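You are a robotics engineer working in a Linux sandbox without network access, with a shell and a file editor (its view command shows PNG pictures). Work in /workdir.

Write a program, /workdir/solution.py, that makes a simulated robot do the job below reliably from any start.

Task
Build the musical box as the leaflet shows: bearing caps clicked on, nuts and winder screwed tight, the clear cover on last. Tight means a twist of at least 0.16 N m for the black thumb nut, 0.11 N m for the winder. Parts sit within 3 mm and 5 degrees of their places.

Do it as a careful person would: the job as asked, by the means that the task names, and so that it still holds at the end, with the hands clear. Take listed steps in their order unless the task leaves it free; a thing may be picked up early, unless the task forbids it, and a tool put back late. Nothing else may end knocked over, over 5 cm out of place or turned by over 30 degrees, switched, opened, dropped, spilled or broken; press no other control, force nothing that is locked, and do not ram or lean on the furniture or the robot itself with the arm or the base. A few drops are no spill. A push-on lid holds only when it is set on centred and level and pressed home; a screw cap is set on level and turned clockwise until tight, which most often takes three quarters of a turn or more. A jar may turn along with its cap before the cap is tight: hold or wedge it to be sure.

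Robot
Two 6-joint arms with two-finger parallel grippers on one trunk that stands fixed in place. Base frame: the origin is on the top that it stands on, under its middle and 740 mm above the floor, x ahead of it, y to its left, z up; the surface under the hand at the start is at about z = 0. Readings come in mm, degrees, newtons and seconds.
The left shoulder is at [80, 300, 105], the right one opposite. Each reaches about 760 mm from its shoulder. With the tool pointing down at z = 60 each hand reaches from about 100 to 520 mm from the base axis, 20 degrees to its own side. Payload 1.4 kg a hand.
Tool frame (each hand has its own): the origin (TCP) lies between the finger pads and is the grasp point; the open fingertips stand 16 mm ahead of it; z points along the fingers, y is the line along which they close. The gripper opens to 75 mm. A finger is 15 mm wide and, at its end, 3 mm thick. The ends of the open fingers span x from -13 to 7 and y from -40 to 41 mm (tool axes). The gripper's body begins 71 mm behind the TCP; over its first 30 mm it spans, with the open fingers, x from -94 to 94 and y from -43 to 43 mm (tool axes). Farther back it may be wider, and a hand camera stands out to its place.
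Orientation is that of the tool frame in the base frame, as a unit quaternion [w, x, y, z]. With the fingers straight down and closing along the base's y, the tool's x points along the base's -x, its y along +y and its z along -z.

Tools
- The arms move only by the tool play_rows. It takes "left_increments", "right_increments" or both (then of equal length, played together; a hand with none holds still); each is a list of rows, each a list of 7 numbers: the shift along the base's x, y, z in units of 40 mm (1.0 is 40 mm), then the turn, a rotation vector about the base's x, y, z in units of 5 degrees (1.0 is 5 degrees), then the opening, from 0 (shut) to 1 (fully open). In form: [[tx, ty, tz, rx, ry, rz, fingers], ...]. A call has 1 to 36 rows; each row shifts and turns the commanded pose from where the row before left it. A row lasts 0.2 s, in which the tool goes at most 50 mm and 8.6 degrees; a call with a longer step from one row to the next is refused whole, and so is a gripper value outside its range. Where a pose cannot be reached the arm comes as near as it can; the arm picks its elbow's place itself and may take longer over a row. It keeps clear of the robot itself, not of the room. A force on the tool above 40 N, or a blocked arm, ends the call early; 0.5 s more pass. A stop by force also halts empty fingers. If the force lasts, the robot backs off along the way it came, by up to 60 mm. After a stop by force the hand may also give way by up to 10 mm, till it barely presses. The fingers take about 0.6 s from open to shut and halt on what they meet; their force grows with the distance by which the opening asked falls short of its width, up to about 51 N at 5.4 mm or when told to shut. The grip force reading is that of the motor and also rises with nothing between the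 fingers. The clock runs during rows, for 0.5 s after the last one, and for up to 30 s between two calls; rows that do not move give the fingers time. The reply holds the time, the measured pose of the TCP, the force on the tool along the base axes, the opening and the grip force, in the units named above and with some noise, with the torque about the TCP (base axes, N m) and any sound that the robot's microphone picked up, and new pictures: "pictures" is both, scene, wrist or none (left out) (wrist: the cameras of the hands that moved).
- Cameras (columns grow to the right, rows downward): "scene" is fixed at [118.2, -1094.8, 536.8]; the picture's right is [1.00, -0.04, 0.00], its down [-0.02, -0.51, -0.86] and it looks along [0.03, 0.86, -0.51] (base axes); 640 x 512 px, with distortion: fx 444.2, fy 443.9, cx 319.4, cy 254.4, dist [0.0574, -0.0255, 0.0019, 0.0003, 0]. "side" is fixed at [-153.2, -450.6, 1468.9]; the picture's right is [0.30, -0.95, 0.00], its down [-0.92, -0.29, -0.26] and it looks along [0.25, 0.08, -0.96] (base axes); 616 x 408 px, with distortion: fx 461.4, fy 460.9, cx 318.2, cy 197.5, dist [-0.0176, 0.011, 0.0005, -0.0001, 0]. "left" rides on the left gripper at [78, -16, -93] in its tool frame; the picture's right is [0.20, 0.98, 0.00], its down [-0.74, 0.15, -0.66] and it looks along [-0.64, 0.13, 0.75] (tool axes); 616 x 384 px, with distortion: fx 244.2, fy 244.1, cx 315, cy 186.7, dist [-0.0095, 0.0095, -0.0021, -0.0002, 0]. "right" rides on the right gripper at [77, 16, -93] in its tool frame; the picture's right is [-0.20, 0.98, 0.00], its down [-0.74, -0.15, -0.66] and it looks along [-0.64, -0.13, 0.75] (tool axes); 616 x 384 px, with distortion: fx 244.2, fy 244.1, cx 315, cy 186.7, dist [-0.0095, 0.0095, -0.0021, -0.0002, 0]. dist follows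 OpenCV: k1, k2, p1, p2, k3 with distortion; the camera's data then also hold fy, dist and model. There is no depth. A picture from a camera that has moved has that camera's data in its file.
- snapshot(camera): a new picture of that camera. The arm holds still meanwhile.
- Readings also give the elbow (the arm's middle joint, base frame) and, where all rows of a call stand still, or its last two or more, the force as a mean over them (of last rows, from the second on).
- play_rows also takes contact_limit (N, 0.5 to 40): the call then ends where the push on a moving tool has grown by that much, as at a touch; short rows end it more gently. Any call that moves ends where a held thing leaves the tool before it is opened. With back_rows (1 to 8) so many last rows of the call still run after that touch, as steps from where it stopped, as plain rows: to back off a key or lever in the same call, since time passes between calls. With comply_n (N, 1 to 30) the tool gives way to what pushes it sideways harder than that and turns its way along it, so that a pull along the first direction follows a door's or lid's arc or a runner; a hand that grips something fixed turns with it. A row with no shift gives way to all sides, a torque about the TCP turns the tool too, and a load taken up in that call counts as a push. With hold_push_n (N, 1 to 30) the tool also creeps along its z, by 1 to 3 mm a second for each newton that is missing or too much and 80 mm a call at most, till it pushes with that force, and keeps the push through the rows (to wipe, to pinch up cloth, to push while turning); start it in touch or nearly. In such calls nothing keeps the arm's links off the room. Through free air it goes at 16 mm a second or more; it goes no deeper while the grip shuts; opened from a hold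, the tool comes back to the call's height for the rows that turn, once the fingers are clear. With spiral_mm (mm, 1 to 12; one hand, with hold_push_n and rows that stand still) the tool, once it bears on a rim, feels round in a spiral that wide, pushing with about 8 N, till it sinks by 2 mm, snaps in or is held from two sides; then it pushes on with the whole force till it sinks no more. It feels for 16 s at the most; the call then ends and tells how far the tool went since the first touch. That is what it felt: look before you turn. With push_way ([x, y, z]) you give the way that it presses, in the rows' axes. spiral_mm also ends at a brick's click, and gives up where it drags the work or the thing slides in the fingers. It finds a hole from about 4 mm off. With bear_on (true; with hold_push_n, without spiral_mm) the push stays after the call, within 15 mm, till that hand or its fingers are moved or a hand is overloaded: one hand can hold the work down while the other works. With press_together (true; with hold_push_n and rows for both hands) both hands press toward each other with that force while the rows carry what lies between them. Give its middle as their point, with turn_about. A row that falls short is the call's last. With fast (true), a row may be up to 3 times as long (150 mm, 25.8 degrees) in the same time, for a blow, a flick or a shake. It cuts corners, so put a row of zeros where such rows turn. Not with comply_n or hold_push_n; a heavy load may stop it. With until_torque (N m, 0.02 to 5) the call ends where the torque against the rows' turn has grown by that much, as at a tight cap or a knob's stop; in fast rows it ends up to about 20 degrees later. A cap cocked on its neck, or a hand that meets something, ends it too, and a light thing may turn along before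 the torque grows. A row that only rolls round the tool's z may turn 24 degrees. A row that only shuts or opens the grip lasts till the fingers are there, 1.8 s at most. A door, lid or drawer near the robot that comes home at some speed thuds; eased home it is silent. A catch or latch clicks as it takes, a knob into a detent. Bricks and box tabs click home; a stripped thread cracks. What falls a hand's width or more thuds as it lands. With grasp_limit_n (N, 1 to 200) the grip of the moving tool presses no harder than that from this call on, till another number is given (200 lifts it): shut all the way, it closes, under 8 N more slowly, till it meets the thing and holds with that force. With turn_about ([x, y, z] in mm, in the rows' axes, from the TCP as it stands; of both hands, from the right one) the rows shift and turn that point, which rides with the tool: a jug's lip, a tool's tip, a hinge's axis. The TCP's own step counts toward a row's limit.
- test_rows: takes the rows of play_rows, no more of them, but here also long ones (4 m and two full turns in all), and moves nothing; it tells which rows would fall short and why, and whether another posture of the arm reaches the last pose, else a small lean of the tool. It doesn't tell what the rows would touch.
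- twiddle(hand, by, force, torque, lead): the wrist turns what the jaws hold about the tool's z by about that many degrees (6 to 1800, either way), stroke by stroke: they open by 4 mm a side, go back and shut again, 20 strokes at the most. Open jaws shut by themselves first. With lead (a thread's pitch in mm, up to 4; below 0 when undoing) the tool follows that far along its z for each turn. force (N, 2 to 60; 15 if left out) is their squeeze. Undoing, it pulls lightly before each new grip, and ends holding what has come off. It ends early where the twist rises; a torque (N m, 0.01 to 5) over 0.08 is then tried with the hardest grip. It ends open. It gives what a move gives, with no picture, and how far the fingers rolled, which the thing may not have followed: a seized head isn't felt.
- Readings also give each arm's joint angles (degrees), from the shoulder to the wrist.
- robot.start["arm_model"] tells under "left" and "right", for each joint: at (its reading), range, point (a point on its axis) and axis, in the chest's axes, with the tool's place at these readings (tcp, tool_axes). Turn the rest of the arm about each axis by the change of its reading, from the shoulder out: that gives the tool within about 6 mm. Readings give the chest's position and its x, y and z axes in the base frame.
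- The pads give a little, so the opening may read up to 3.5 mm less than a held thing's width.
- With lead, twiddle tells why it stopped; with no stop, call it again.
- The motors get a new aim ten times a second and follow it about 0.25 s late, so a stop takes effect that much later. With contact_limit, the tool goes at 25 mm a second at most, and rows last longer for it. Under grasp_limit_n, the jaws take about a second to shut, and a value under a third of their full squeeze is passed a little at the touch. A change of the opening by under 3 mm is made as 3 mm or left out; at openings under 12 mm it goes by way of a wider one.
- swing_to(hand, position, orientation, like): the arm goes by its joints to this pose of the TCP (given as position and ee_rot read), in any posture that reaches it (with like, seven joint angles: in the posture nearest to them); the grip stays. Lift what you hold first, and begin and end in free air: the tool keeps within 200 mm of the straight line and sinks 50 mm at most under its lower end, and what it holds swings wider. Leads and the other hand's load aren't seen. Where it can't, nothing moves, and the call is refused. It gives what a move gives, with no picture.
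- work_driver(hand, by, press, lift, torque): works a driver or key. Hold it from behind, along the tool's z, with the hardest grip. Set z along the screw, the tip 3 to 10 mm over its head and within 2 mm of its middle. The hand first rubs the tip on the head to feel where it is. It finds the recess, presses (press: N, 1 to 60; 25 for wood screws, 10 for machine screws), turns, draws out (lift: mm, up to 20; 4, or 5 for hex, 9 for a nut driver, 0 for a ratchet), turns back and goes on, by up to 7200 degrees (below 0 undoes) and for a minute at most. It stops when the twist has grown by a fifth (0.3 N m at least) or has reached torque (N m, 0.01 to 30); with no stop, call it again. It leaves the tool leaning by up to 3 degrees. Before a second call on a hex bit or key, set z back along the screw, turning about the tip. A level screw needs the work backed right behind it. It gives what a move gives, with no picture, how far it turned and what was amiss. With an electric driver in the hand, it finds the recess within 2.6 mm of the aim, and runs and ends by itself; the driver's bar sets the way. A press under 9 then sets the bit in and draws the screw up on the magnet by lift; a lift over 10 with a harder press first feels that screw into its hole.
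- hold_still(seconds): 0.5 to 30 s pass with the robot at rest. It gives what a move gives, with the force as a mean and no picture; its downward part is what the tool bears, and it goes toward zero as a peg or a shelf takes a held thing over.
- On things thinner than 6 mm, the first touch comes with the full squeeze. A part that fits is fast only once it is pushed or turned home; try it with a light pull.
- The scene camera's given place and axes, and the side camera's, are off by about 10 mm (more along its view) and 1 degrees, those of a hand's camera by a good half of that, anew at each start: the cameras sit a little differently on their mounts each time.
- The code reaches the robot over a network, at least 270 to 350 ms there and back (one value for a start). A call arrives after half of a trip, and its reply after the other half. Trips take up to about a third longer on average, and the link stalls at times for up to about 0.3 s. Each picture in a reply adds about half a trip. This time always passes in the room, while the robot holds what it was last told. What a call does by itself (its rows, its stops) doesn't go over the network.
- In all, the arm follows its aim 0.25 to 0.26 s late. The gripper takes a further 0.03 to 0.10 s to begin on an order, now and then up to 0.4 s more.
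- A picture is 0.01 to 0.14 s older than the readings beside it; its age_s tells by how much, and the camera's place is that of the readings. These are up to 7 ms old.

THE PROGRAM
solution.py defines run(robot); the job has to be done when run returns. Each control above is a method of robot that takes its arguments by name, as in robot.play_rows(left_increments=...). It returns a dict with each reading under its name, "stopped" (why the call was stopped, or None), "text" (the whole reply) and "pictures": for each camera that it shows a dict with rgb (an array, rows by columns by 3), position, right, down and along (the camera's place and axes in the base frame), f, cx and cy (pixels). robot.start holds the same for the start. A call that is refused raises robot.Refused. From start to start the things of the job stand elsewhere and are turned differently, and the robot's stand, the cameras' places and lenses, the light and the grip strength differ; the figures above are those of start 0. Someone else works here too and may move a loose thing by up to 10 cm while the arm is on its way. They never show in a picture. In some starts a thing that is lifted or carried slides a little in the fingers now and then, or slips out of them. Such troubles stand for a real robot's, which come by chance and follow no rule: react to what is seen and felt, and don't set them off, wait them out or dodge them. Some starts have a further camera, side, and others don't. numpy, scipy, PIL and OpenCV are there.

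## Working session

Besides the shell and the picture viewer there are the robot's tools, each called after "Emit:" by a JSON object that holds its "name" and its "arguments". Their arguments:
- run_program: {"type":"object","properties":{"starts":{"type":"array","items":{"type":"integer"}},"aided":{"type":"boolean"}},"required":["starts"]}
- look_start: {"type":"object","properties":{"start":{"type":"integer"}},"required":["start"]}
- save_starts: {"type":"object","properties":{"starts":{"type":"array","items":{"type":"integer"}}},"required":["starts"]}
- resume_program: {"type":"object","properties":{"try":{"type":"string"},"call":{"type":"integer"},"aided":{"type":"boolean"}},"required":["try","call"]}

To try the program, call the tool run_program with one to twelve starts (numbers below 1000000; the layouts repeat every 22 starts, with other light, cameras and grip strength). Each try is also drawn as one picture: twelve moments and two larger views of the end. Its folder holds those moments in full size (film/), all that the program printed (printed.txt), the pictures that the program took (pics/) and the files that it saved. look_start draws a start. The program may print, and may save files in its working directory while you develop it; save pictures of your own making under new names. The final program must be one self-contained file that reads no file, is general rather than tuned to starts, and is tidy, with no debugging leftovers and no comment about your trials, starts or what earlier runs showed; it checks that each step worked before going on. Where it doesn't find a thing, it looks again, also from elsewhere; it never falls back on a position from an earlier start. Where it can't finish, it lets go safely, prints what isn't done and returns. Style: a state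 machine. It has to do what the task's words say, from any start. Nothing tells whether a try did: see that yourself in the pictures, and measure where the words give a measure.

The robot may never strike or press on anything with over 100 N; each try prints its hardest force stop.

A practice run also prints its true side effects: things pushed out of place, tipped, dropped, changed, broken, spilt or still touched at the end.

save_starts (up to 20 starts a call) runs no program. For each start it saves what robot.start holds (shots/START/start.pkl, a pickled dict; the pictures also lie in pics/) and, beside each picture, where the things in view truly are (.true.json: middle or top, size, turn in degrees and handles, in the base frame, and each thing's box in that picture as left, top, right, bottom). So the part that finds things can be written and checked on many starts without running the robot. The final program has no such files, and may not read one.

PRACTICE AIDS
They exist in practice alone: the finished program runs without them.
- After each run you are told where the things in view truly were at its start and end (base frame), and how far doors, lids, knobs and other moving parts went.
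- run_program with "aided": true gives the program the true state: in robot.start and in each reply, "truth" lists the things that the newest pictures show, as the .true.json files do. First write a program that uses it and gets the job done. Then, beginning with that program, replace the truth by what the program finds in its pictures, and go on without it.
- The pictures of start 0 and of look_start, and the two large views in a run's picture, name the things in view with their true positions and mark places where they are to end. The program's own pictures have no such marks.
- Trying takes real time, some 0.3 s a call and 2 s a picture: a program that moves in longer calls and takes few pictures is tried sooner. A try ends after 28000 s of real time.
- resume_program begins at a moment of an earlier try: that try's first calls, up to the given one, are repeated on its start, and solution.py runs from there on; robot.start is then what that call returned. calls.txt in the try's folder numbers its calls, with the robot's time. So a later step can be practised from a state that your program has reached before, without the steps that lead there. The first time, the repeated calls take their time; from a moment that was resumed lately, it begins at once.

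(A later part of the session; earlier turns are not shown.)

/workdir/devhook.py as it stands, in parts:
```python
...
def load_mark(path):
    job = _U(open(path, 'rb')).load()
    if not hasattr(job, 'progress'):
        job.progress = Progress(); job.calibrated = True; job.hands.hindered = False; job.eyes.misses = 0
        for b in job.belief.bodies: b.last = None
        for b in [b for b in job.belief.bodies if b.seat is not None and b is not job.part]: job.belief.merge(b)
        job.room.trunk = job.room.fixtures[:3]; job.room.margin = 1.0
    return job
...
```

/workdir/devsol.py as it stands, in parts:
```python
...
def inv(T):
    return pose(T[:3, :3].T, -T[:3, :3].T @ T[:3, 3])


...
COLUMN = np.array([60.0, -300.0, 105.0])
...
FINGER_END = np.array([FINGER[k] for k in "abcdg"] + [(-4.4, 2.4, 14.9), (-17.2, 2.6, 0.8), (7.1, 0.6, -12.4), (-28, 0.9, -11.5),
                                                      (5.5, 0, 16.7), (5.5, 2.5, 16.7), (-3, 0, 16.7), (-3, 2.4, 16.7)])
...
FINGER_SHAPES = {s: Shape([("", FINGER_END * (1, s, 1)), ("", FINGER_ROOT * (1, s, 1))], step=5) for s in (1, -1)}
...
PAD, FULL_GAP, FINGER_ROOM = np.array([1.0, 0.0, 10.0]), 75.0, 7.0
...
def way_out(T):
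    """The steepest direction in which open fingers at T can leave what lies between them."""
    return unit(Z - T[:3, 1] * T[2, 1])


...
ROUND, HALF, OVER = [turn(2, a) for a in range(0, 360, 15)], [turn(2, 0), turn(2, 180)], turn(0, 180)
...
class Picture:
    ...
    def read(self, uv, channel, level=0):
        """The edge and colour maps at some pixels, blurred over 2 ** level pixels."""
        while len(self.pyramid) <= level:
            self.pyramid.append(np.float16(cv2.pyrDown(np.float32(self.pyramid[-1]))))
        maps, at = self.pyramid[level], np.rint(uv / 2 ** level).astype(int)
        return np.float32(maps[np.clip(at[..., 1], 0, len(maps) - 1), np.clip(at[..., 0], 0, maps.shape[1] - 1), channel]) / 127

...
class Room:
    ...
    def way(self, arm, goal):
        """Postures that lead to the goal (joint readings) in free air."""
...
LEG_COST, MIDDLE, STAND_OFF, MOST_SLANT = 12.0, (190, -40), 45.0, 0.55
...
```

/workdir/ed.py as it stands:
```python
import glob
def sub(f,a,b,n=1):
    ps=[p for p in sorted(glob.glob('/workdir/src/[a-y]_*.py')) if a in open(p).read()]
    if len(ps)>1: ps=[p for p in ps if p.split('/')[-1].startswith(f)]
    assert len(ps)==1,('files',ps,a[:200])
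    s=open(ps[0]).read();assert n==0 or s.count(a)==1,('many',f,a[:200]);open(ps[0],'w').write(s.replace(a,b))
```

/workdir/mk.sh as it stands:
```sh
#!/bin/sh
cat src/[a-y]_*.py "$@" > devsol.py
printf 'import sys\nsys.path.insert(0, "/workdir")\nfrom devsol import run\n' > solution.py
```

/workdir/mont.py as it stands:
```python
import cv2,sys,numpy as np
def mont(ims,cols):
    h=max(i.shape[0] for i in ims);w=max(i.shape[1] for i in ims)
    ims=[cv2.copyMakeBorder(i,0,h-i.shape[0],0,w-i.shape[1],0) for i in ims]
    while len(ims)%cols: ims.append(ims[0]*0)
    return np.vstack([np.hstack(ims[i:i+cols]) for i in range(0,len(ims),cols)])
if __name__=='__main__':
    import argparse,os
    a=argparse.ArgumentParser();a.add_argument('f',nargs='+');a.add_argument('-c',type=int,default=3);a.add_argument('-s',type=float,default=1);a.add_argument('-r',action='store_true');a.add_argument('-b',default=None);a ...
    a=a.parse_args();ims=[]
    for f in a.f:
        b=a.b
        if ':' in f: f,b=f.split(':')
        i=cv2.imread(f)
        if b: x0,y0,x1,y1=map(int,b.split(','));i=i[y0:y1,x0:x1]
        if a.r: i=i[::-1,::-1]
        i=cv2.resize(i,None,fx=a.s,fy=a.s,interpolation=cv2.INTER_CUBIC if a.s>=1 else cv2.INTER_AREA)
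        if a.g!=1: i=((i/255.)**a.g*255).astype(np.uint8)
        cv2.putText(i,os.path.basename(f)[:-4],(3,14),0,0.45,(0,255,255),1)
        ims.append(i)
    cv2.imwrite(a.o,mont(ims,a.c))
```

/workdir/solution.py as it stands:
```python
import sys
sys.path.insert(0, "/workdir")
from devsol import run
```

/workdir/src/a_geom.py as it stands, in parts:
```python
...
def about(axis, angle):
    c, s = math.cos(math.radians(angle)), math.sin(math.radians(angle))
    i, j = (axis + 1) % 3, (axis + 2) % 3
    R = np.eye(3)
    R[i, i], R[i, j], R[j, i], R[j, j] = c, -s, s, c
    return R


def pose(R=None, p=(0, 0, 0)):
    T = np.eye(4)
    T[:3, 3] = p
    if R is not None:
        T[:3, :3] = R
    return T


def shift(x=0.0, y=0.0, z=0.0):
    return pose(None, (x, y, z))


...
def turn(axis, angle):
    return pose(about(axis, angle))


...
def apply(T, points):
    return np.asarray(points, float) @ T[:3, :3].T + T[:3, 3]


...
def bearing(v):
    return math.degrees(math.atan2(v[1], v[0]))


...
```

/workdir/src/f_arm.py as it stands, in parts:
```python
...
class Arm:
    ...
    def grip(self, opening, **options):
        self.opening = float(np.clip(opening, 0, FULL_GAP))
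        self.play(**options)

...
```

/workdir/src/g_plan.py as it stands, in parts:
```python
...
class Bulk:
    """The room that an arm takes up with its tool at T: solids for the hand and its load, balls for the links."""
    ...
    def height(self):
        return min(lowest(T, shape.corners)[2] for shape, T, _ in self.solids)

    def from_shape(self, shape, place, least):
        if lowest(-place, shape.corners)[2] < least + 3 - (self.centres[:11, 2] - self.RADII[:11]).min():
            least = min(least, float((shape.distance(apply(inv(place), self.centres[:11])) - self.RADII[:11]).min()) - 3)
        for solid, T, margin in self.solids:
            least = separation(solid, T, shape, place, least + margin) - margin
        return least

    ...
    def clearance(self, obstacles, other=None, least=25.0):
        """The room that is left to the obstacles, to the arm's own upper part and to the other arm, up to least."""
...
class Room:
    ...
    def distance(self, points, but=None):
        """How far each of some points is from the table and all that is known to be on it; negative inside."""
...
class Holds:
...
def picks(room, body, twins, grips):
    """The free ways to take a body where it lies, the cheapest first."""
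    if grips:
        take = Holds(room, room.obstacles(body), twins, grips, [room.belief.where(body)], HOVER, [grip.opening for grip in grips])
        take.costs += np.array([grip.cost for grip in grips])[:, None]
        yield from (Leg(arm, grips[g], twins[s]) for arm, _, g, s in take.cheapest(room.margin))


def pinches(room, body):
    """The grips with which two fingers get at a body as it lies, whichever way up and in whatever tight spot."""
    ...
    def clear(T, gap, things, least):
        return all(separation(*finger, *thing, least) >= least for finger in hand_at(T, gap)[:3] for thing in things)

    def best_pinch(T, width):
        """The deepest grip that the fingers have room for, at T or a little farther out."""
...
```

View /workdir/runs/018_start23/film.png

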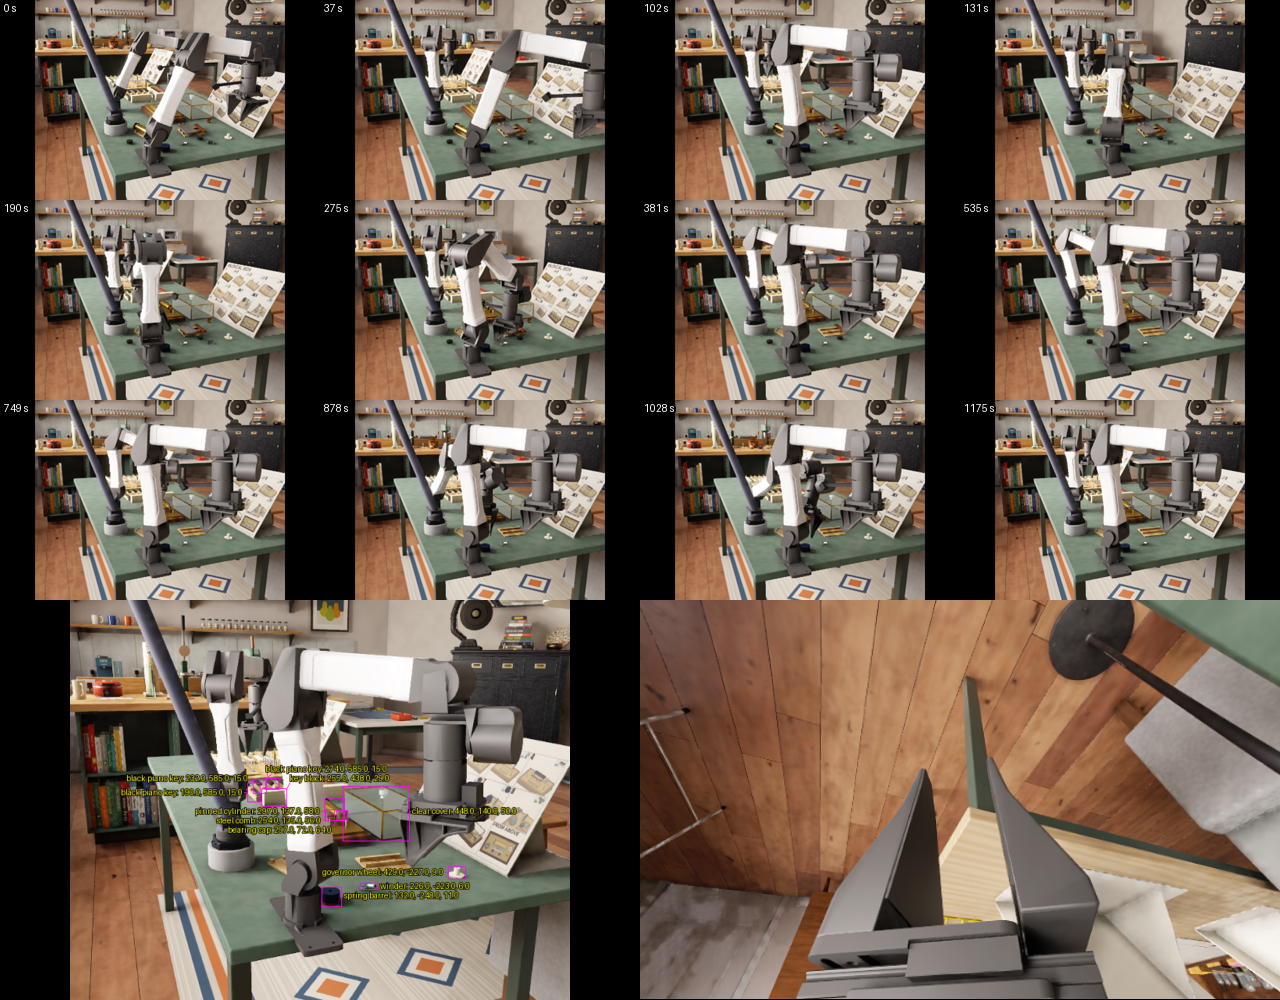

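```bash
cd /workdir && cat > /tmp/e7.py <<'EOF'
from ed import sub
sub('g','''    def best_pinch(T, width):
        """The deepest grip that the fingers have room for, at T or a little farther out."""
        out, floor = way_out(T), np.clip(apply(T, PAD)[2] - 2.5, 0.3, 1.5)
''','''    def best_pinch(T, point, width):
        """The deepest grip on a point that the fingers have room for, at T or a little farther out."""
        out, floor = way_out(T), np.clip(point[2] - 2.5, 0.3, 1.5)
''')
sub('g','''            if (((FINGER_END - PAD) @ T[:3, :3].T @ -out).max() > rise + 1 and clear(way[0], width + 2, own, 0)
''','''            if (FINGER_SHAPES[1].distance([apply(inv(way[0]), point) + Y])[0] < 0 and clear(way[0], width + 2, own, 0)
''')
sub('g','''cost = 0.7 * rise + FINGER_ROOM''','''cost = 0.7 * np.linalg.norm(apply(way[0], PAD) - point) + FINGER_ROOM''')
sub('g','''            for pitch in (0, 15, 30, 37, 44, -15, -25, -31, -37):
                grips += best_pinch(pose(np.c_[np.cross(y, down), y, down] @ about(1, -pitch), point) @ shift(*-PAD), width)
''','''            for pitch, aside in PINCH_LEANS:
                T = pose(np.c_[np.cross(y, down), y, down], point) @ shift(aside) @ turn(1, -pitch) @ shift(*-PAD)
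                grips += best_pinch(T, point, width)
''')
sub('g','''LEG_COST, MIDDLE, STAND_OFF, MOST_SLANT = 12.0, (190, -40), 45.0, 0.55
''','''LEG_COST, MIDDLE, STAND_OFF, MOST_SLANT = 12.0, (190, -40), 45.0, 0.55
PINCH_LEANS = [(0, 0), (15, 0), (30, 0), (44, 0), (40, 6), (-15, 0), (-28, 0), (-28, -6), (-35, -3), (-35, -7), (-39, -7)]
''')
EOF
PYTHONPATH=/workdir python /tmp/e7.py && ./mk.sh devhook.py && cat > /tmp/t.py <<'EOF'
exec(open('/workdir/rp.py').read())
job=load_mark('runs/018_start23/marks/0301_plan.pkl');B=job.belief;R=job.room;b=job.part
class Fine:
    Refused=RuntimeError
    def test_rows(s,**k): return {'text':''}
for a in job.arms: a.robot=Fine()
t=time.time();g=pinches(R,b);print(len(g),time.time()-t)
for leg in itertools.islice(picks(R,b,HALF[:1],g),40):
    T=b.T@leg.grip.tool;k=Bulk(leg.arm,T,leg.grip.opening);d=apply(T,PAD)[:2]-COLUMN[:2];az=bearing(d)
    print(leg.arm.name,'r %.0f'%np.hypot(*d),'padz %.1f'%apply(T,PAD)[2],'cam %d'%bearing(about(2,-az)@T[:3,0]),(about(2,-az)@T[:3,2]).round(2),'w',leg.grip.width,'cost %.1f'%leg.grip.cost,'h %.0f self %.0f pil %.0f'%(k.height(),k.clearance([]),k.from_shape(*R.trunk[1],40)))
print(time.time()-t)
EOF
python /tmp/t.py
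```

```text
92 2.24927020072937
left r 81 padz 13.0 cam 5 [-0.69 -0.07 -0.72] w 36 cost 2.2 h 5 self 25 pil 3
right r 88 padz 13.0 cam -174 [-0.57 -0.05 -0.82] w 36 cost 6.7 h 5 self 6 pil 7
right r 84 padz 13.0 cam -174 [-0.57 -0.06 -0.82] w 36 cost 3.9 h 5 self 2 pil 4
left r 81 padz 13.0 cam 20 [-0.65 -0.25 -0.72] w 36 cost 5.7 h 5 self 25 pil 2
right r 88 padz 13.0 cam -160 [-0.54 -0.19 -0.82] w 36 cost 6.7 h 5 self 2 pil 3
right r 88 padz 13.0 cam 171 [-0.57  0.08 -0.82] w 36 cost 6.7 h 5 self 5 pil 12
left r 88 padz 13.0 cam 171 [-0.57  0.08 -0.82] w 36 cost 6.7 h 5 self 25 pil 12
left r 81 padz 8.3 cam 5 [-0.69 -0.07 -0.72] w 41.4 cost 10.5 h 0 self 25 pil 3
2.6747260093688965
```

```bash
cd /workdir && echo '{"subsets":{"23":[7],"45":[7],"67":[7],"46":[10]}}' > dev.json
```

```text
(no output)
```

Emit:
{"name": "run_program", "arguments": {"starts": [23,45,67,46]}}

```text
start 23: the program ran to its end; ended at 204 s after 100 calls; force stops 0; side effects: none; picture: runs/020_start23/film.png
truly, at the start (base frame, mm): pinned cylinder middle [106.0, -73.0, 20.0], turned -73.0 degrees; steel comb middle [293.0, -117.0, 17.0], turned -95.0 degrees; copper clamp bar middle [353.0, -122.0, 16.0], turned -95.0 degrees; spring barrel middle [132.0, -248.0, 11.0], turned -88.0 degrees; governor wheel middle [429.0, -227.0, 9.0], turned -57.0 degrees; air brake middle [452.0, -37.0, 12.0], turned 20.0 degrees; clear cover middle [448.0, 140.0, 50.0], turned -90.0 degrees; bearing cap middle [329.0, -250.0, 5.0], turned 62.0 degrees; bearing cap middle [308.0, -30.0, 5.0], turned -81.0 degrees; black thumb nut middle [307.0, -203.0, 7.0], turned -46.0 degrees; black thumb nut middle [25.0, -142.0, 7.0], turned 6.0 degrees; winder middle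 [226.0, -223.0, 6.0], turned -151.0 degrees; key block middle [412.0, 438.0, 29.0], turned -90.0 degrees; key block middle [255.0, 438.0, 29.0], turned -90.0 degrees; musical box base middle [275.0, 140.0, 37.0], turned -90.0 degrees; comb rest middle [313.0, -118.0, 7.0], turned -95.0 degrees
truly, at the end (base frame, mm): pinned cylinder middle [106.0, -73.0, 20.0], turned -73.0 degrees; steel comb middle [293.0, -117.0, 17.0], turned -95.0 degrees; copper clamp bar middle [353.0, -122.0, 16.0], turned -95.0 degrees; spring barrel middle [251.0, 230.0, 45.0], turned -162.0 degrees; governor wheel middle [429.0, -227.0, 9.0], turned -57.0 degrees; air brake middle [452.0, -37.0, 12.0], turned 20.0 degrees; clear cover middle [448.0, 140.0, 50.0], turned -90.0 degrees; bearing cap middle [329.0, -250.0, 5.0], turned 62.0 degrees; bearing cap middle [308.0, -30.0, 5.0], turned -81.0 degrees; black thumb nut middle [307.0, -203.0, 7.0], turned -46.0 degrees; black thumb nut middle [25.0, -142.0, 7.0], turned 6.0 degrees; winder middle [226.0, -223.0, 6.0], turned -151.0 degrees; key block middle [255.0, 438.0, 29.0], turned -90.0 degrees; black piano key middle [190.0, 585.0, 15.0], turned -180.0 degrees; black piano key middle [232.0, 585.0, 15.0], turned -180.0 degrees; black piano key middle [274.0, 585.0, 15.0], turned -180.0 degrees
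setback at call 42 grasp barrel the arm was stopped on its way
The musical box is built.

start 45: the program ran to its end; ended at 201 s after 90 calls; force stops 0; side effects: none; picture: runs/020_start45/film.png
truly, at the start (base frame, mm): pinned cylinder middle [106.0, -73.0, 20.0], turned -73.0 degrees; steel comb middle [293.0, -117.0, 17.0], turned -95.0 degrees; copper clamp bar middle [353.0, -122.0, 16.0], turned -95.0 degrees; spring barrel middle [132.0, -248.0, 11.0], turned -88.0 degrees; governor wheel middle [429.0, -227.0, 9.0], turned -57.0 degrees; air brake middle [452.0, -37.0, 12.0], turned 20.0 degrees; clear cover middle [448.0, 140.0, 50.0], turned -90.0 degrees; bearing cap middle [329.0, -250.0, 5.0], turned 62.0 degrees; bearing cap middle [308.0, -30.0, 5.0], turned -81.0 degrees; black thumb nut middle [307.0, -203.0, 7.0], turned -46.0 degrees; black thumb nut middle [25.0, -142.0, 7.0], turned 6.0 degrees; winder middle [226.0, -223.0, 6.0], turned -151.0 degrees; key block middle [412.0, 438.0, 29.0], turned -90.0 degrees; key block middle [255.0, 438.0, 29.0], turned -90.0 degrees; musical box base middle [275.0, 140.0, 37.0], turned -90.0 degrees; comb rest middle [313.0, -118.0, 7.0], turned -95.0 degrees
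truly, at the end (base frame, mm): pinned cylinder middle [106.0, -73.0, 20.0], turned -73.0 degrees; steel comb middle [293.0, -117.0, 17.0], turned -95.0 degrees; copper clamp bar middle [353.0, -122.0, 16.0], turned -95.0 degrees; spring barrel middle [251.0, 230.0, 45.0], turned -142.0 degrees; governor wheel middle [429.0, -227.0, 9.0], turned -57.0 degrees; air brake middle [452.0, -37.0, 12.0], turned 20.0 degrees; clear cover middle [448.0, 140.0, 50.0], turned -90.0 degrees; bearing cap middle [329.0, -250.0, 5.0], turned 62.0 degrees; bearing cap middle [308.0, -30.0, 5.0], turned -81.0 degrees; black thumb nut middle [307.0, -203.0, 7.0], turned -46.0 degrees; black thumb nut middle [25.0, -142.0, 7.0], turned 6.0 degrees; winder middle [226.0, -223.0, 6.0], turned -151.0 degrees; key block middle [255.0, 438.0, 29.0], turned -90.0 degrees; black piano key middle [190.0, 585.0, 15.0], turned -180.0 degrees; black piano key middle [232.0, 585.0, 15.0], turned -180.0 degrees; black piano key middle [274.0, 585.0, 15.0], turned -180.0 degrees
setback at call 40 grasp barrel the arm fell short
The musical box is built.

start 67: the program ran to its end; ended at 210 s after 85 calls; force stops 0; side effects: none; picture: runs/020_start67/film.png
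truly, at the start (base frame, mm): pinned cylinder middle [106.0, -73.0, 20.0], turned -73.0 degrees; steel comb middle [293.0, -117.0, 17.0], turned -95.0 degrees; copper clamp bar middle [353.0, -122.0, 16.0], turned -95.0 degrees; spring barrel middle [132.0, -248.0, 11.0], turned -88.0 degrees; governor wheel middle [429.0, -227.0, 9.0], turned -57.0 degrees; air brake middle [452.0, -37.0, 12.0], turned 20.0 degrees; clear cover middle [448.0, 140.0, 50.0], turned -90.0 degrees; bearing cap middle [329.0, -250.0, 5.0], turned 62.0 degrees; bearing cap middle [308.0, -30.0, 5.0], turned -81.0 degrees; black thumb nut middle [307.0, -203.0, 7.0], turned -46.0 degrees; black thumb nut middle [25.0, -142.0, 7.0], turned 6.0 degrees; winder middle [226.0, -223.0, 6.0], turned -151.0 degrees; key block middle [412.0, 438.0, 29.0], turned -90.0 degrees; key block middle [255.0, 438.0, 29.0], turned -90.0 degrees; musical box base middle [275.0, 140.0, 37.0], turned -90.0 degrees; comb rest middle [313.0, -118.0, 7.0], turned -95.0 degrees
truly, at the end (base frame, mm): pinned cylinder middle [106.0, -73.0, 20.0], turned -73.0 degrees; steel comb middle [293.0, -117.0, 17.0], turned -95.0 degrees; copper clamp bar middle [353.0, -122.0, 16.0], turned -95.0 degrees; spring barrel middle [251.0, 230.0, 45.0], turned -113.0 degrees; governor wheel middle [429.0, -227.0, 9.0], turned -57.0 degrees; air brake middle [452.0, -37.0, 12.0], turned 20.0 degrees; clear cover middle [448.0, 140.0, 50.0], turned -90.0 degrees; bearing cap middle [329.0, -250.0, 5.0], turned 62.0 degrees; bearing cap middle [308.0, -30.0, 5.0], turned -81.0 degrees; black thumb nut middle [307.0, -203.0, 7.0], turned -46.0 degrees; black thumb nut middle [25.0, -142.0, 7.0], turned 6.0 degrees;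 winder middle [226.0, -223.0, 6.0], turned -151.0 degrees; key block middle [255.0, 438.0, 29.0], turned -90.0 degrees; black piano key middle [190.0, 585.0, 15.0], turned -180.0 degrees; black piano key middle [232.0, 585.0, 15.0], turned -180.0 degrees; black piano key middle [274.0, 585.0, 15.0], turned -180.0 degrees
setback at call 36 grasp barrel the arm was stopped on its way
The musical box is built.

start 46: the program ran to its end; ended at 177 s after 59 calls; force stops 0; side effects: none; picture: runs/020_start46/film.png
truly, at the start (base frame, mm): pinned cylinder middle [219.0, -239.0, 20.0], turned -80.0 degrees; steel comb middle [298.0, -180.0, 17.0], turned -87.0 degrees; copper clamp bar middle [359.0, -177.0, 16.0], turned -87.0 degrees; spring barrel middle [193.0, -391.0, 11.0], turned 109.0 degrees; governor wheel middle [151.0, -307.0, 9.0], turned 44.0 degrees; air brake middle [432.0, -316.0, 12.0], turned -121.0 degrees; clear cover middle [441.0, 49.0, 50.0], turned -88.0 degrees; bearing cap middle [294.0, -384.0, 5.0], turned -23.0 degrees; bearing cap middle [446.0, -236.0, 5.0], turned -75.0 degrees; black thumb nut middle [329.0, -290.0, 7.0], turned 158.0 degrees; black thumb nut middle [420.0, -181.0, 7.0], turned -65.0 degrees; winder middle [119.0, -125.0, 6.0], turned -134.0 degrees; key block middle [412.0, 338.0, 29.0], turned -90.0 degrees; key block middle [255.0, 338.0, 29.0], turned -90.0 degrees; comb rest middle [318.0, -179.0, 7.0], turned -87.0 degrees; black piano key middle [358.0, 485.0, 15.0], turned -180.0 degrees
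truly, at the end (base frame, mm): pinned cylinder middle [219.0, -239.0, 20.0], turned -80.0 degrees; steel comb middle [298.0, -180.0, 17.0], turned -87.0 degrees; copper clamp bar middle [359.0, -177.0, 16.0], turned -87.0 degrees; spring barrel middle [193.0, -391.0, 11.0], turned 109.0 degrees; governor wheel middle [297.0, -52.0, 43.0], turned 145.0 degrees; air brake middle [432.0, -316.0, 12.0], turned -121.0 degrees; clear cover middle [441.0, 49.0, 50.0], turned -88.0 degrees; bearing cap middle [294.0, -384.0, 5.0], turned -23.0 degrees; bearing cap middle [446.0, -236.0, 5.0], turned -75.0 degrees; black thumb nut middle [329.0, -290.0, 7.0], turned 158.0 degrees; black thumb nut middle [420.0, -181.0, 7.0], turned -65.0 degrees; winder middle [119.0, -125.0, 6.0], turned -134.0 degrees; black piano key middle [232.0, 485.0, 15.0], turned -180.0 degrees; black piano key middle [274.0, 485.0, 15.0], turned -180.0 degrees; key block middle [255.0, 338.0, 29.0], turned -90.0 degrees; black piano key middle [316.0, 485.0, 15.0], turned -180.0 degrees
The musical box is built.
```

```bash
cd /workdir && for s in 23 45 67; do echo "-- $s"; awk '/^== PLAN barrel/{f=1} /^== SET_DOWN|^== INSERT/{f=0; exit} f' runs/020_start$s/log.txt | grep -v -E "^== (LOC|REC)|wide|test" | sed 's/pictu=wrist//; s/M \[[^]]*\]//' | cut -c1-235 | head -26; done
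```

```text
-- 23
== PLAN barrel  [call 24, setbacks 0, cpu 69, rss 283]
   leg GRASP left * [132.  48.   0.] part at [ 126.27 -248.92    0.02] cpu 5.8
== GRASP barrel  [call 39, setbacks 0, cpu 75, rss 283]
#41 t115 l n23 [-106.4 -331.1  -80.5  -60.9  -20.1 -155.7]  -> p [129.9, -256.5, 60.7] F [-0.6, 2.4, -0.6]  gap 50.0 0.1  
    meas barrel sup 0.68 share 0.88 surp 1.8 [0.78 1.   0.19] [-1.9  -1.7   4.84 -0.72  0.59  2.21]
#42 t117 l n2 [-1.6 -1.8 -5.3 -0.7  0.6  1.6]  -> p [129.6, -257.5, 60.2] F [-0.2, 0.7, -0.1]  gap 50.0 0.1 STOP row 2 (left hand): the arm was blocked (arm near the robot's body); the command stops so far: 1
!! SETBACK the arm was stopped on its way @ glide < take < grasp
#43 t119 l n5 [ 0.3  0.8 30.   0.  -0.   0. ]  -> p [130.0, -256.6, 90.1] F [-0.3, 2.1, -1.9]  gap 50.0 0.2  stops so far: 1
== PLAN barrel  [call 43, setbacks 1, cpu 76, rss 283]
   leg GRASP left * [148. 200.   0.] part at [ 125.36 -249.78    0.05] cpu 5.7
== GRASP barrel  [call 60, setbacks 1, cpu 81, rss 283]
#63 t140 l n30 [  3.5   3.1 -27.3  56.7  48.2 148.9]  -> p [134.2, -252.1, 63.3] F [-0.6, 2.2, -1.0]  gap 50.0 0.0  stops so far: 1
    meas barrel sup 0.80 share 0.85 surp 1.0 [0.96 1.   0.56] [ 0.48  0.63  1.26  0.08 -0.07  0.09]
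#64 t142 l n2 [-0.3 -1.  -9.4 -0.   0.4  0. ]  -> p [133.2, -252.5, 51.6] F [0.3, -1.4, 0.1]  gap 50.0 0.1  stops so far: 1
    meas barrel sup 0.80 share 0.84 surp 2.3 [0.97 1.   0.53] [0.42 0.35 1.26 0.06 0.02 0.59]
#65 t144 l n5 [  0.9  -0.7 -17.7   0.   -0.1   0.7] conta=5.0 -> p [133.2, -254.4, 35.3] F [1.2, -1.8, -0.6]  gap 50.0 0.1  stops so far: 1
#66 t145 l n1 [0. 0. 0. 0. 0. 0.]  -> p [133.6, -254.9, 36.8] F [-0.8, 1.6, 0.2]  gap 33.6 60.3  stops so far: 1
#67 t147 l n3 [ 0.2  0.7 30.   0.  -0.   0. ]  -> p [133.6, -253.4, 66.5] F [-0.2, 2.3, -0.5]  gap 33.6 59.2  stops so far: 1
    meas barrel sup 0.80 share 0.72 surp 1.3 [0.92 1.   0.72] [-0.24  0.26 -0.71  0.84 -1.22 -0.19]
== PLAN barrel  [call 67, setbacks 1, cpu 84, rss 283]
   leg SET_DOWN left * [148. 200.   0.] part at [ 126.23 -248.99   30.93] cpu 0.9
-- 45
== PLAN barrel  [call 23, setbacks 0, cpu 58, rss 257]
   leg GRASP left * [148. 208.   0.] part at [ 124.85 -249.03    0.04] cpu 4.7
== GRASP barrel  [call 37, setbacks 0, cpu 63, rss 257]
#39 t112 l n10 [-106.8 -329.7  -77.3  -17.6   29.3   -3.4]  -> p [130.1, -255.9, 65.1] F [0.0, 0.8, 0.1]  gap 49.7 0.1  
    meas barrel sup 0.81 share 0.84 surp 0.5 [0.97 1.   0.48] [-0.79 -0.04  0.76 -0.01 -0.21  1.01]
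#40 t113 l n2 [-0.7 -0.2 -9.4  0.2  0.5  0.9]  -> p [130.0, -255.0, 61.1] F [0.8, -2.3, -0.1]  gap 49.7 0.1  left hand out of reach, approached as far as the arm can: row 1 (row 1: the arm would meet the robot's body; short by 7.0 mm a
!! SETBACK the arm fell short @ play < probe < glide < take < grasp
#41 t115 l n3 [ 0.   0.6 14.9  0.  -0.   0. ]  -> p [130.2, -255.0, 76.9] F [-0.5, 0.7, 0.7]  gap 49.7 0.1  
== PLAN barrel  [call 41, setbacks 1, cpu 63, rss 257]
   leg GRASP right * [ 180. -160.    0.] part at [ 124.15 -248.95    0.04] cpu 6.7
== GRASP barrel  [call 55, setbacks 1, cpu 70, rss 257]
#56 t132 l n23 [ 44.5 718.8  93.1  21.4 -19.9  33.1]  -> p [175.5, 464.2, 169.0] F [0.5, -0.8, 0.0]  gap 49.7 0.0  
#61 t139 r n19 [ -36.7  227.8 -120.9  -26.8   27.   102. ]  -> p [138.7, -235.8, 48.1] F [-0.3, -0.1, 0.1]  gap 50.0 0.1  
    meas barrel sup 0.81 share 0.83 surp 2.0 [0.98 0.99 0.57] [-1.11 -2.31  2.85 -0.28  0.33  0.08]
#62 t141 r n2 [ 1.2 -3.3 -7.6 -0.6  0.2  0.2]  -> p [139.7, -239.2, 40.2] F [0.8, 0.1, 0.3]  gap 50.0 0.0  
    meas barrel sup 0.77 share 0.81 surp 1.3 [0.98 0.99 0.52] [-0.27  0.15  0.93 -0.08  0.1   0.1 ]
#63 t143 r n5 [ -0.    0.4 -19.9  -0.   -0.1   0.2] conta=5.0 -> p [139.8, -239.1, 21.3] F [0.4, -0.2, 0.2]  gap 50.0 0.1  
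#64 t145 r n1 [0. 0. 0. 0. 0. 0.]  -> p [139.8, -238.7, 21.0] F [-0.5, -0.5, -0.2]  gap 35.9 59.7  
#65 t146 r n3 [ 0.1 -0.3 30.   0.  -0.  -0. ]  -> p [141.9, -237.6, 47.4] F [0.7, 0.3, -1.5]  gap 35.9 59.4  
    meas barrel sup 0.76 share 0.68 surp 1.6 [0.98 1.   0.83] [ 0.46 -0.33  0.91 -1.14  0.19  0.48]
== PLAN barrel  [call 65, setbacks 1, cpu 73, rss 257]
   leg SET_DOWN right * [ 180. -160.    0.] part at [ 127.13 -249.05   27.05] cpu 0.8
-- 67
== PLAN barrel  [call 24, setbacks 0, cpu 58, rss 258]
   leg GRASP left * [196. -48.   0.] part at [ 125.9  -248.4     0.01] cpu 4.1
== GRASP barrel  [call 34, setbacks 0, cpu 62, rss 258]
#36 t112 l n23 [-107.  -329.2  -81.1  -61.9  -18.8 -155.9]  -> p [142.7, -239.5, 65.0] F [0.2, -1.4, -0.1]  gap 50.6 0.1 STOP row 23 (left hand): the arm was blocked (arm near the robot's body); the comman stops so far: 1
!! SETBACK the arm was stopped on its way @ follow < move < travel < take < grasp
#37 t114 l n5 [ 0.2  0.6 30.   0.  -0.   0. ]  -> p [142.3, -239.4, 96.3] F [-0.7, 0.9, -0.7]  gap 50.6 0.0  stops so far: 1
== PLAN barrel  [call 37, setbacks 1, cpu 63, rss 258]
   leg GRASP right * [ 180. -160.    0.] part at [ 125.9  -248.4     0.01] cpu 5.4
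== GRASP barrel  [call 49, setbacks 1, cpu 68, rss 258]
#50 t130 l n25 [ 32.4 703.2  73.7  29.2  29.  181.5]  -> p [177.2, 464.0, 168.0] F [0.4, 0.6, 0.4]  gap 50.6 0.1  stops so far: 1
#55 t138 r n19 [ -37.5  221.4 -120.9  -25.5   28.2   99.3]  -> p [136.4, -241.8, 50.5] F [0.3, 0.0, 0.3]  gap 49.6 0.1  stops so far: 1
    meas barrel sup 0.77 share 0.82 surp 3.7 [0.98 1.   0.76] [-0.57 -1.27  1.77 -1.01 -1.34 -0.52]
#56 t139 r n2 [ 0.4  0.4 -9.3 -0.9 -1.5 -0.5]  -> p [137.2, -241.5, 40.9] F [0.0, -0.3, -0.4]  gap 49.6 0.0  stops so far: 1
    meas barrel sup 0.78 share 0.79 surp 2.2 [0.98 1.   0.76] [-0.42  0.13  1.08 -0.22 -0.26  0.11]
#57 t142 r n6 [ -0.7   0.  -20.8  -0.3  -0.2   0. ] conta=5.0 -> p [136.9, -241.3, 21.0] F [-0.2, 0.4, 0.1]  gap 49.6 0.1  stops so far: 1
#58 t143 r n1 [0. 0. 0. 0. 0. 0.]  -> p [135.1, -242.3, 22.4] F [0.6, 0.4, 1.3]  gap 33.3 60.0  stops so far: 1
#59 t144 r n3 [ 0.2 -0.2 29.9  0.  -0.  -0. ]  -> p [139.1, -239.3, 46.9] F [0.4, -0.4, -1.8]  gap 33.3 60.2  stops so far: 1
    meas barrel sup 0.83 share 0.65 surp 5.1 [0.94 1.   0.98] [-2.52 -3.86  1.19 -2.95 -1.7  -0.  ]
== PLAN barrel  [call 59, setbacks 1, cpu 71, rss 258]
   leg SET_DOWN right * [ 180. -160.    0.] part at [ 124.4  -251.39   27.19] cpu 0.8
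```

```bash
cd /workdir && wc -l src/* && cat dev.json && ls runs | tail -20
```

```text
   158 src/a_geom.py
    99 src/b_shape.py
   216 src/c_models.py
   270 src/d_vision.py
   227 src/e_belief.py
   143 src/f_arm.py
   445 src/g_plan.py
   383 src/h_find.py
    97 src/i_eyes.py
   292 src/j_hands.py
   323 src/k_job.py
  2653 total
{"subsets":{"23":[7],"45":[7],"67":[7],"46":[10]}}
015_start5
015_start8
016_start1
017_start22
017_start23
017_start24
017_start25
017_start26
017_start27
017_start28
017_start29
017_start30
017_start31
018_start22
018_start23
019_start23
020_start23
020_start45
020_start46
020_start67
```

```bash
cd /workdir && cat src/f_arm.py
```

```text
# ---------------------------------------------------------------- the arms

ROW_MM, ROW_DEGREES, MOST_ROWS = 45.0, 8.0, 36


class Setback(Exception):
    """Something did not go as planned."""


class Slip(Setback):
    """A part has left the fingers."""


class Shortfall(Setback):
    """An arm does not get as far as it should."""


def rows_needed(a, b, mm=ROW_MM):
    distance, angle = apart(a, b)
    return max(distance / mm, angle / ROW_DEGREES)


def rows_along(way, opening):
    return [np.r_[(b[:3, 3] - a[:3, 3]) / 40, spin_of(b[:3, :3] @ a[:3, :3].T) / 5, opening / FULL_GAP].round(6).tolist()
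            for a, b in zip(way, way[1:])]


def between(a, b, share):
    return pose(spin(share * spin_of(b[:3, :3] @ a[:3, :3].T)) @ a[:3, :3], a[:3, 3] + share * (b[:3, 3] - a[:3, 3]))


class Arm:
    """One arm. Poses given to it are true ones; the belief turns them into readings.

    load is the body that it holds, grasp the grip with which it took that; clicks counts those heard during its moves."""

    def __init__(self, name, robot, belief):
        self.name, self.robot, self.belief = name, robot, belief
        self.side = 1 if name == "right" else -1
        self.slot, self.foot = belief.allot(belief.ARM_SPREAD), mirrored(shift(*COLUMN[:2]), self.side)
        self.load, self.grasp, self.opening, self.clicks, self.believed_at = None, None, FULL_GAP, 0, np.zeros(6)
        self.note(robot.start)
        camera = robot.start["pictures"][name]
        u, _, vt = np.linalg.svd(np.array([camera["right"], camera["down"], camera["along"]], float).T)
        self.mount = inv(self.reading) @ pose(u @ vt, camera["position"])

    def note(self, reply):
        w, x, y, z = reply[self.name + "_ee_rot"]
        self.reading = pose(Rotation.from_quat([x, y, z, w]).as_matrix(), reply[self.name + "_position"])
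        self.joints = joints_for(self.reading, self.side)
        if np.isnan(self.joints).any():
            self.joints = np.array(reply[self.name + "_joint angles"])[[0, 1, 3, 4, 5, 6]]
        self.gap, self.reply = reply[self.name + "_finger_gap"], reply
        self.belief.travel(self, self.joints)

    @property
    def tool(self):
        return self.belief.tool(self, self.joints)

    def at(self, posture):
        return np.abs(self.joints - posture).max() < 5

    def holds(self, width):
        return max(1.5, width - 5.5) < self.gap < width + 4.5

    def reading_at(self, q):
        return links(q, self.side)[-1]

    def reading_for(self, T):
        q = self.belief.reading_for(self, T)
        if leeway(q) < 0.5:
            raise Shortfall("the arm does not reach there")
        return self.reading_at(q)

    def play(self, readings=(), rest=1, look=False, origin=None, then=None, **options):
        """Goes through the readings, a row each, stays for some rows, and then may set another opening.

        The rows count from the origin, or else from where the tool is. Returns why it was stopped, if it was."""
        way = [self.reading if origin is None else origin, *readings]
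        rows = rows_along(way + way[-1:] * rest, self.opening) + ([] if then is None else rows_along(way[-1:] * 2, then))
        while rows:
            count = math.ceil(len(rows) / math.ceil(len(rows) / MOST_ROWS))
            if look and count == len(rows):
                options["pictures"] = "wrist"
            try:
                self.note(self.robot.play_rows(**{self.name + "_increments": rows[:count]}, **options))
            except self.robot.Refused as refusal:
                raise Setback(f"a move was refused: {refusal}") from refusal
            rows = rows[count:]
            self.clicks += bool(re.search("heard:.*(snap|click)", self.reply["text"]))
            if self.load is not None and ("left the tool" in (self.reply["stopped"] or "") or self.gap < 1.5):
                self.belief.lose(self.load)
                self.load = None
                raise Slip("it slipped out of the fingers")
            if self.reply["stopped"]:
                return self.reply["stopped"]
            if "out of reach" in self.reply["text"] and (rows or max(apart(self.reading, way[-1])) > 2.5):
                raise Shortfall("the arm fell short")
        self.opening = self.opening if then is None else then
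        return None

    def readings_through(self, postures):
        """A reading for each row of a way that goes from posture to posture by the joints."""
        corners = [self.joints, *postures]
        fine = np.vstack([np.linspace(a, b, 20, endpoint=False) for a, b in zip(corners, corners[1:])] + corners[-1:])
        poses = [self.reading_at(q) for q in fine]
        gone = np.cumsum([0] + [rows_needed(a, b) for a, b in zip(poses, poses[1:])])
        marks = np.linspace(0, gone[-1], math.ceil(gone[-1] + 1e-6) + 1)[1:]
        return [self.reading_at([np.interp(mark, gone, joint) for joint in fine.T]) for mark in marks]

    def follow(self, postures, **options):
        if self.play(self.readings_through(postures), **options):
            raise Setback("the arm was stopped on its way")

    def rehearse(self, readings):
        """What the robot says of a way, which it tries in thought."""
        way = [self.reading, *readings[::-math.ceil(len(readings) / MOST_ROWS)][::-1]]
        try:
            return self.robot.test_rows(**{self.name + "_increments": rows_along(way, self.opening)})["text"]
        except self.robot.Refused:
            return ""

    def probe(self, T, step, **options):
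        """Goes straight towards T, so many mm a row. Returns why it was stopped, if it was."""
        end = self.reading_for(T)
        count = math.ceil(rows_needed(self.reading, end, step) + 1e-6)
        return self.play([between(self.reading, end, (i + 1) / count) for i in range(count)], **options)

    def glide(self, T, step=15.0, **options):
        if self.probe(T, step, **options):
            raise Setback("the arm was stopped on its way")

    def grip(self, opening, **options):
        self.opening = float(np.clip(opening, 0, FULL_GAP))
        self.play(**options)

    def picture(self):
        """The picture that came with the last reply, or else a new one."""
        if self.name not in (self.reply.get("pictures") or {}):
            self.play(look=True)
        return Picture(self.reply["pictures"][self.name], self)
```

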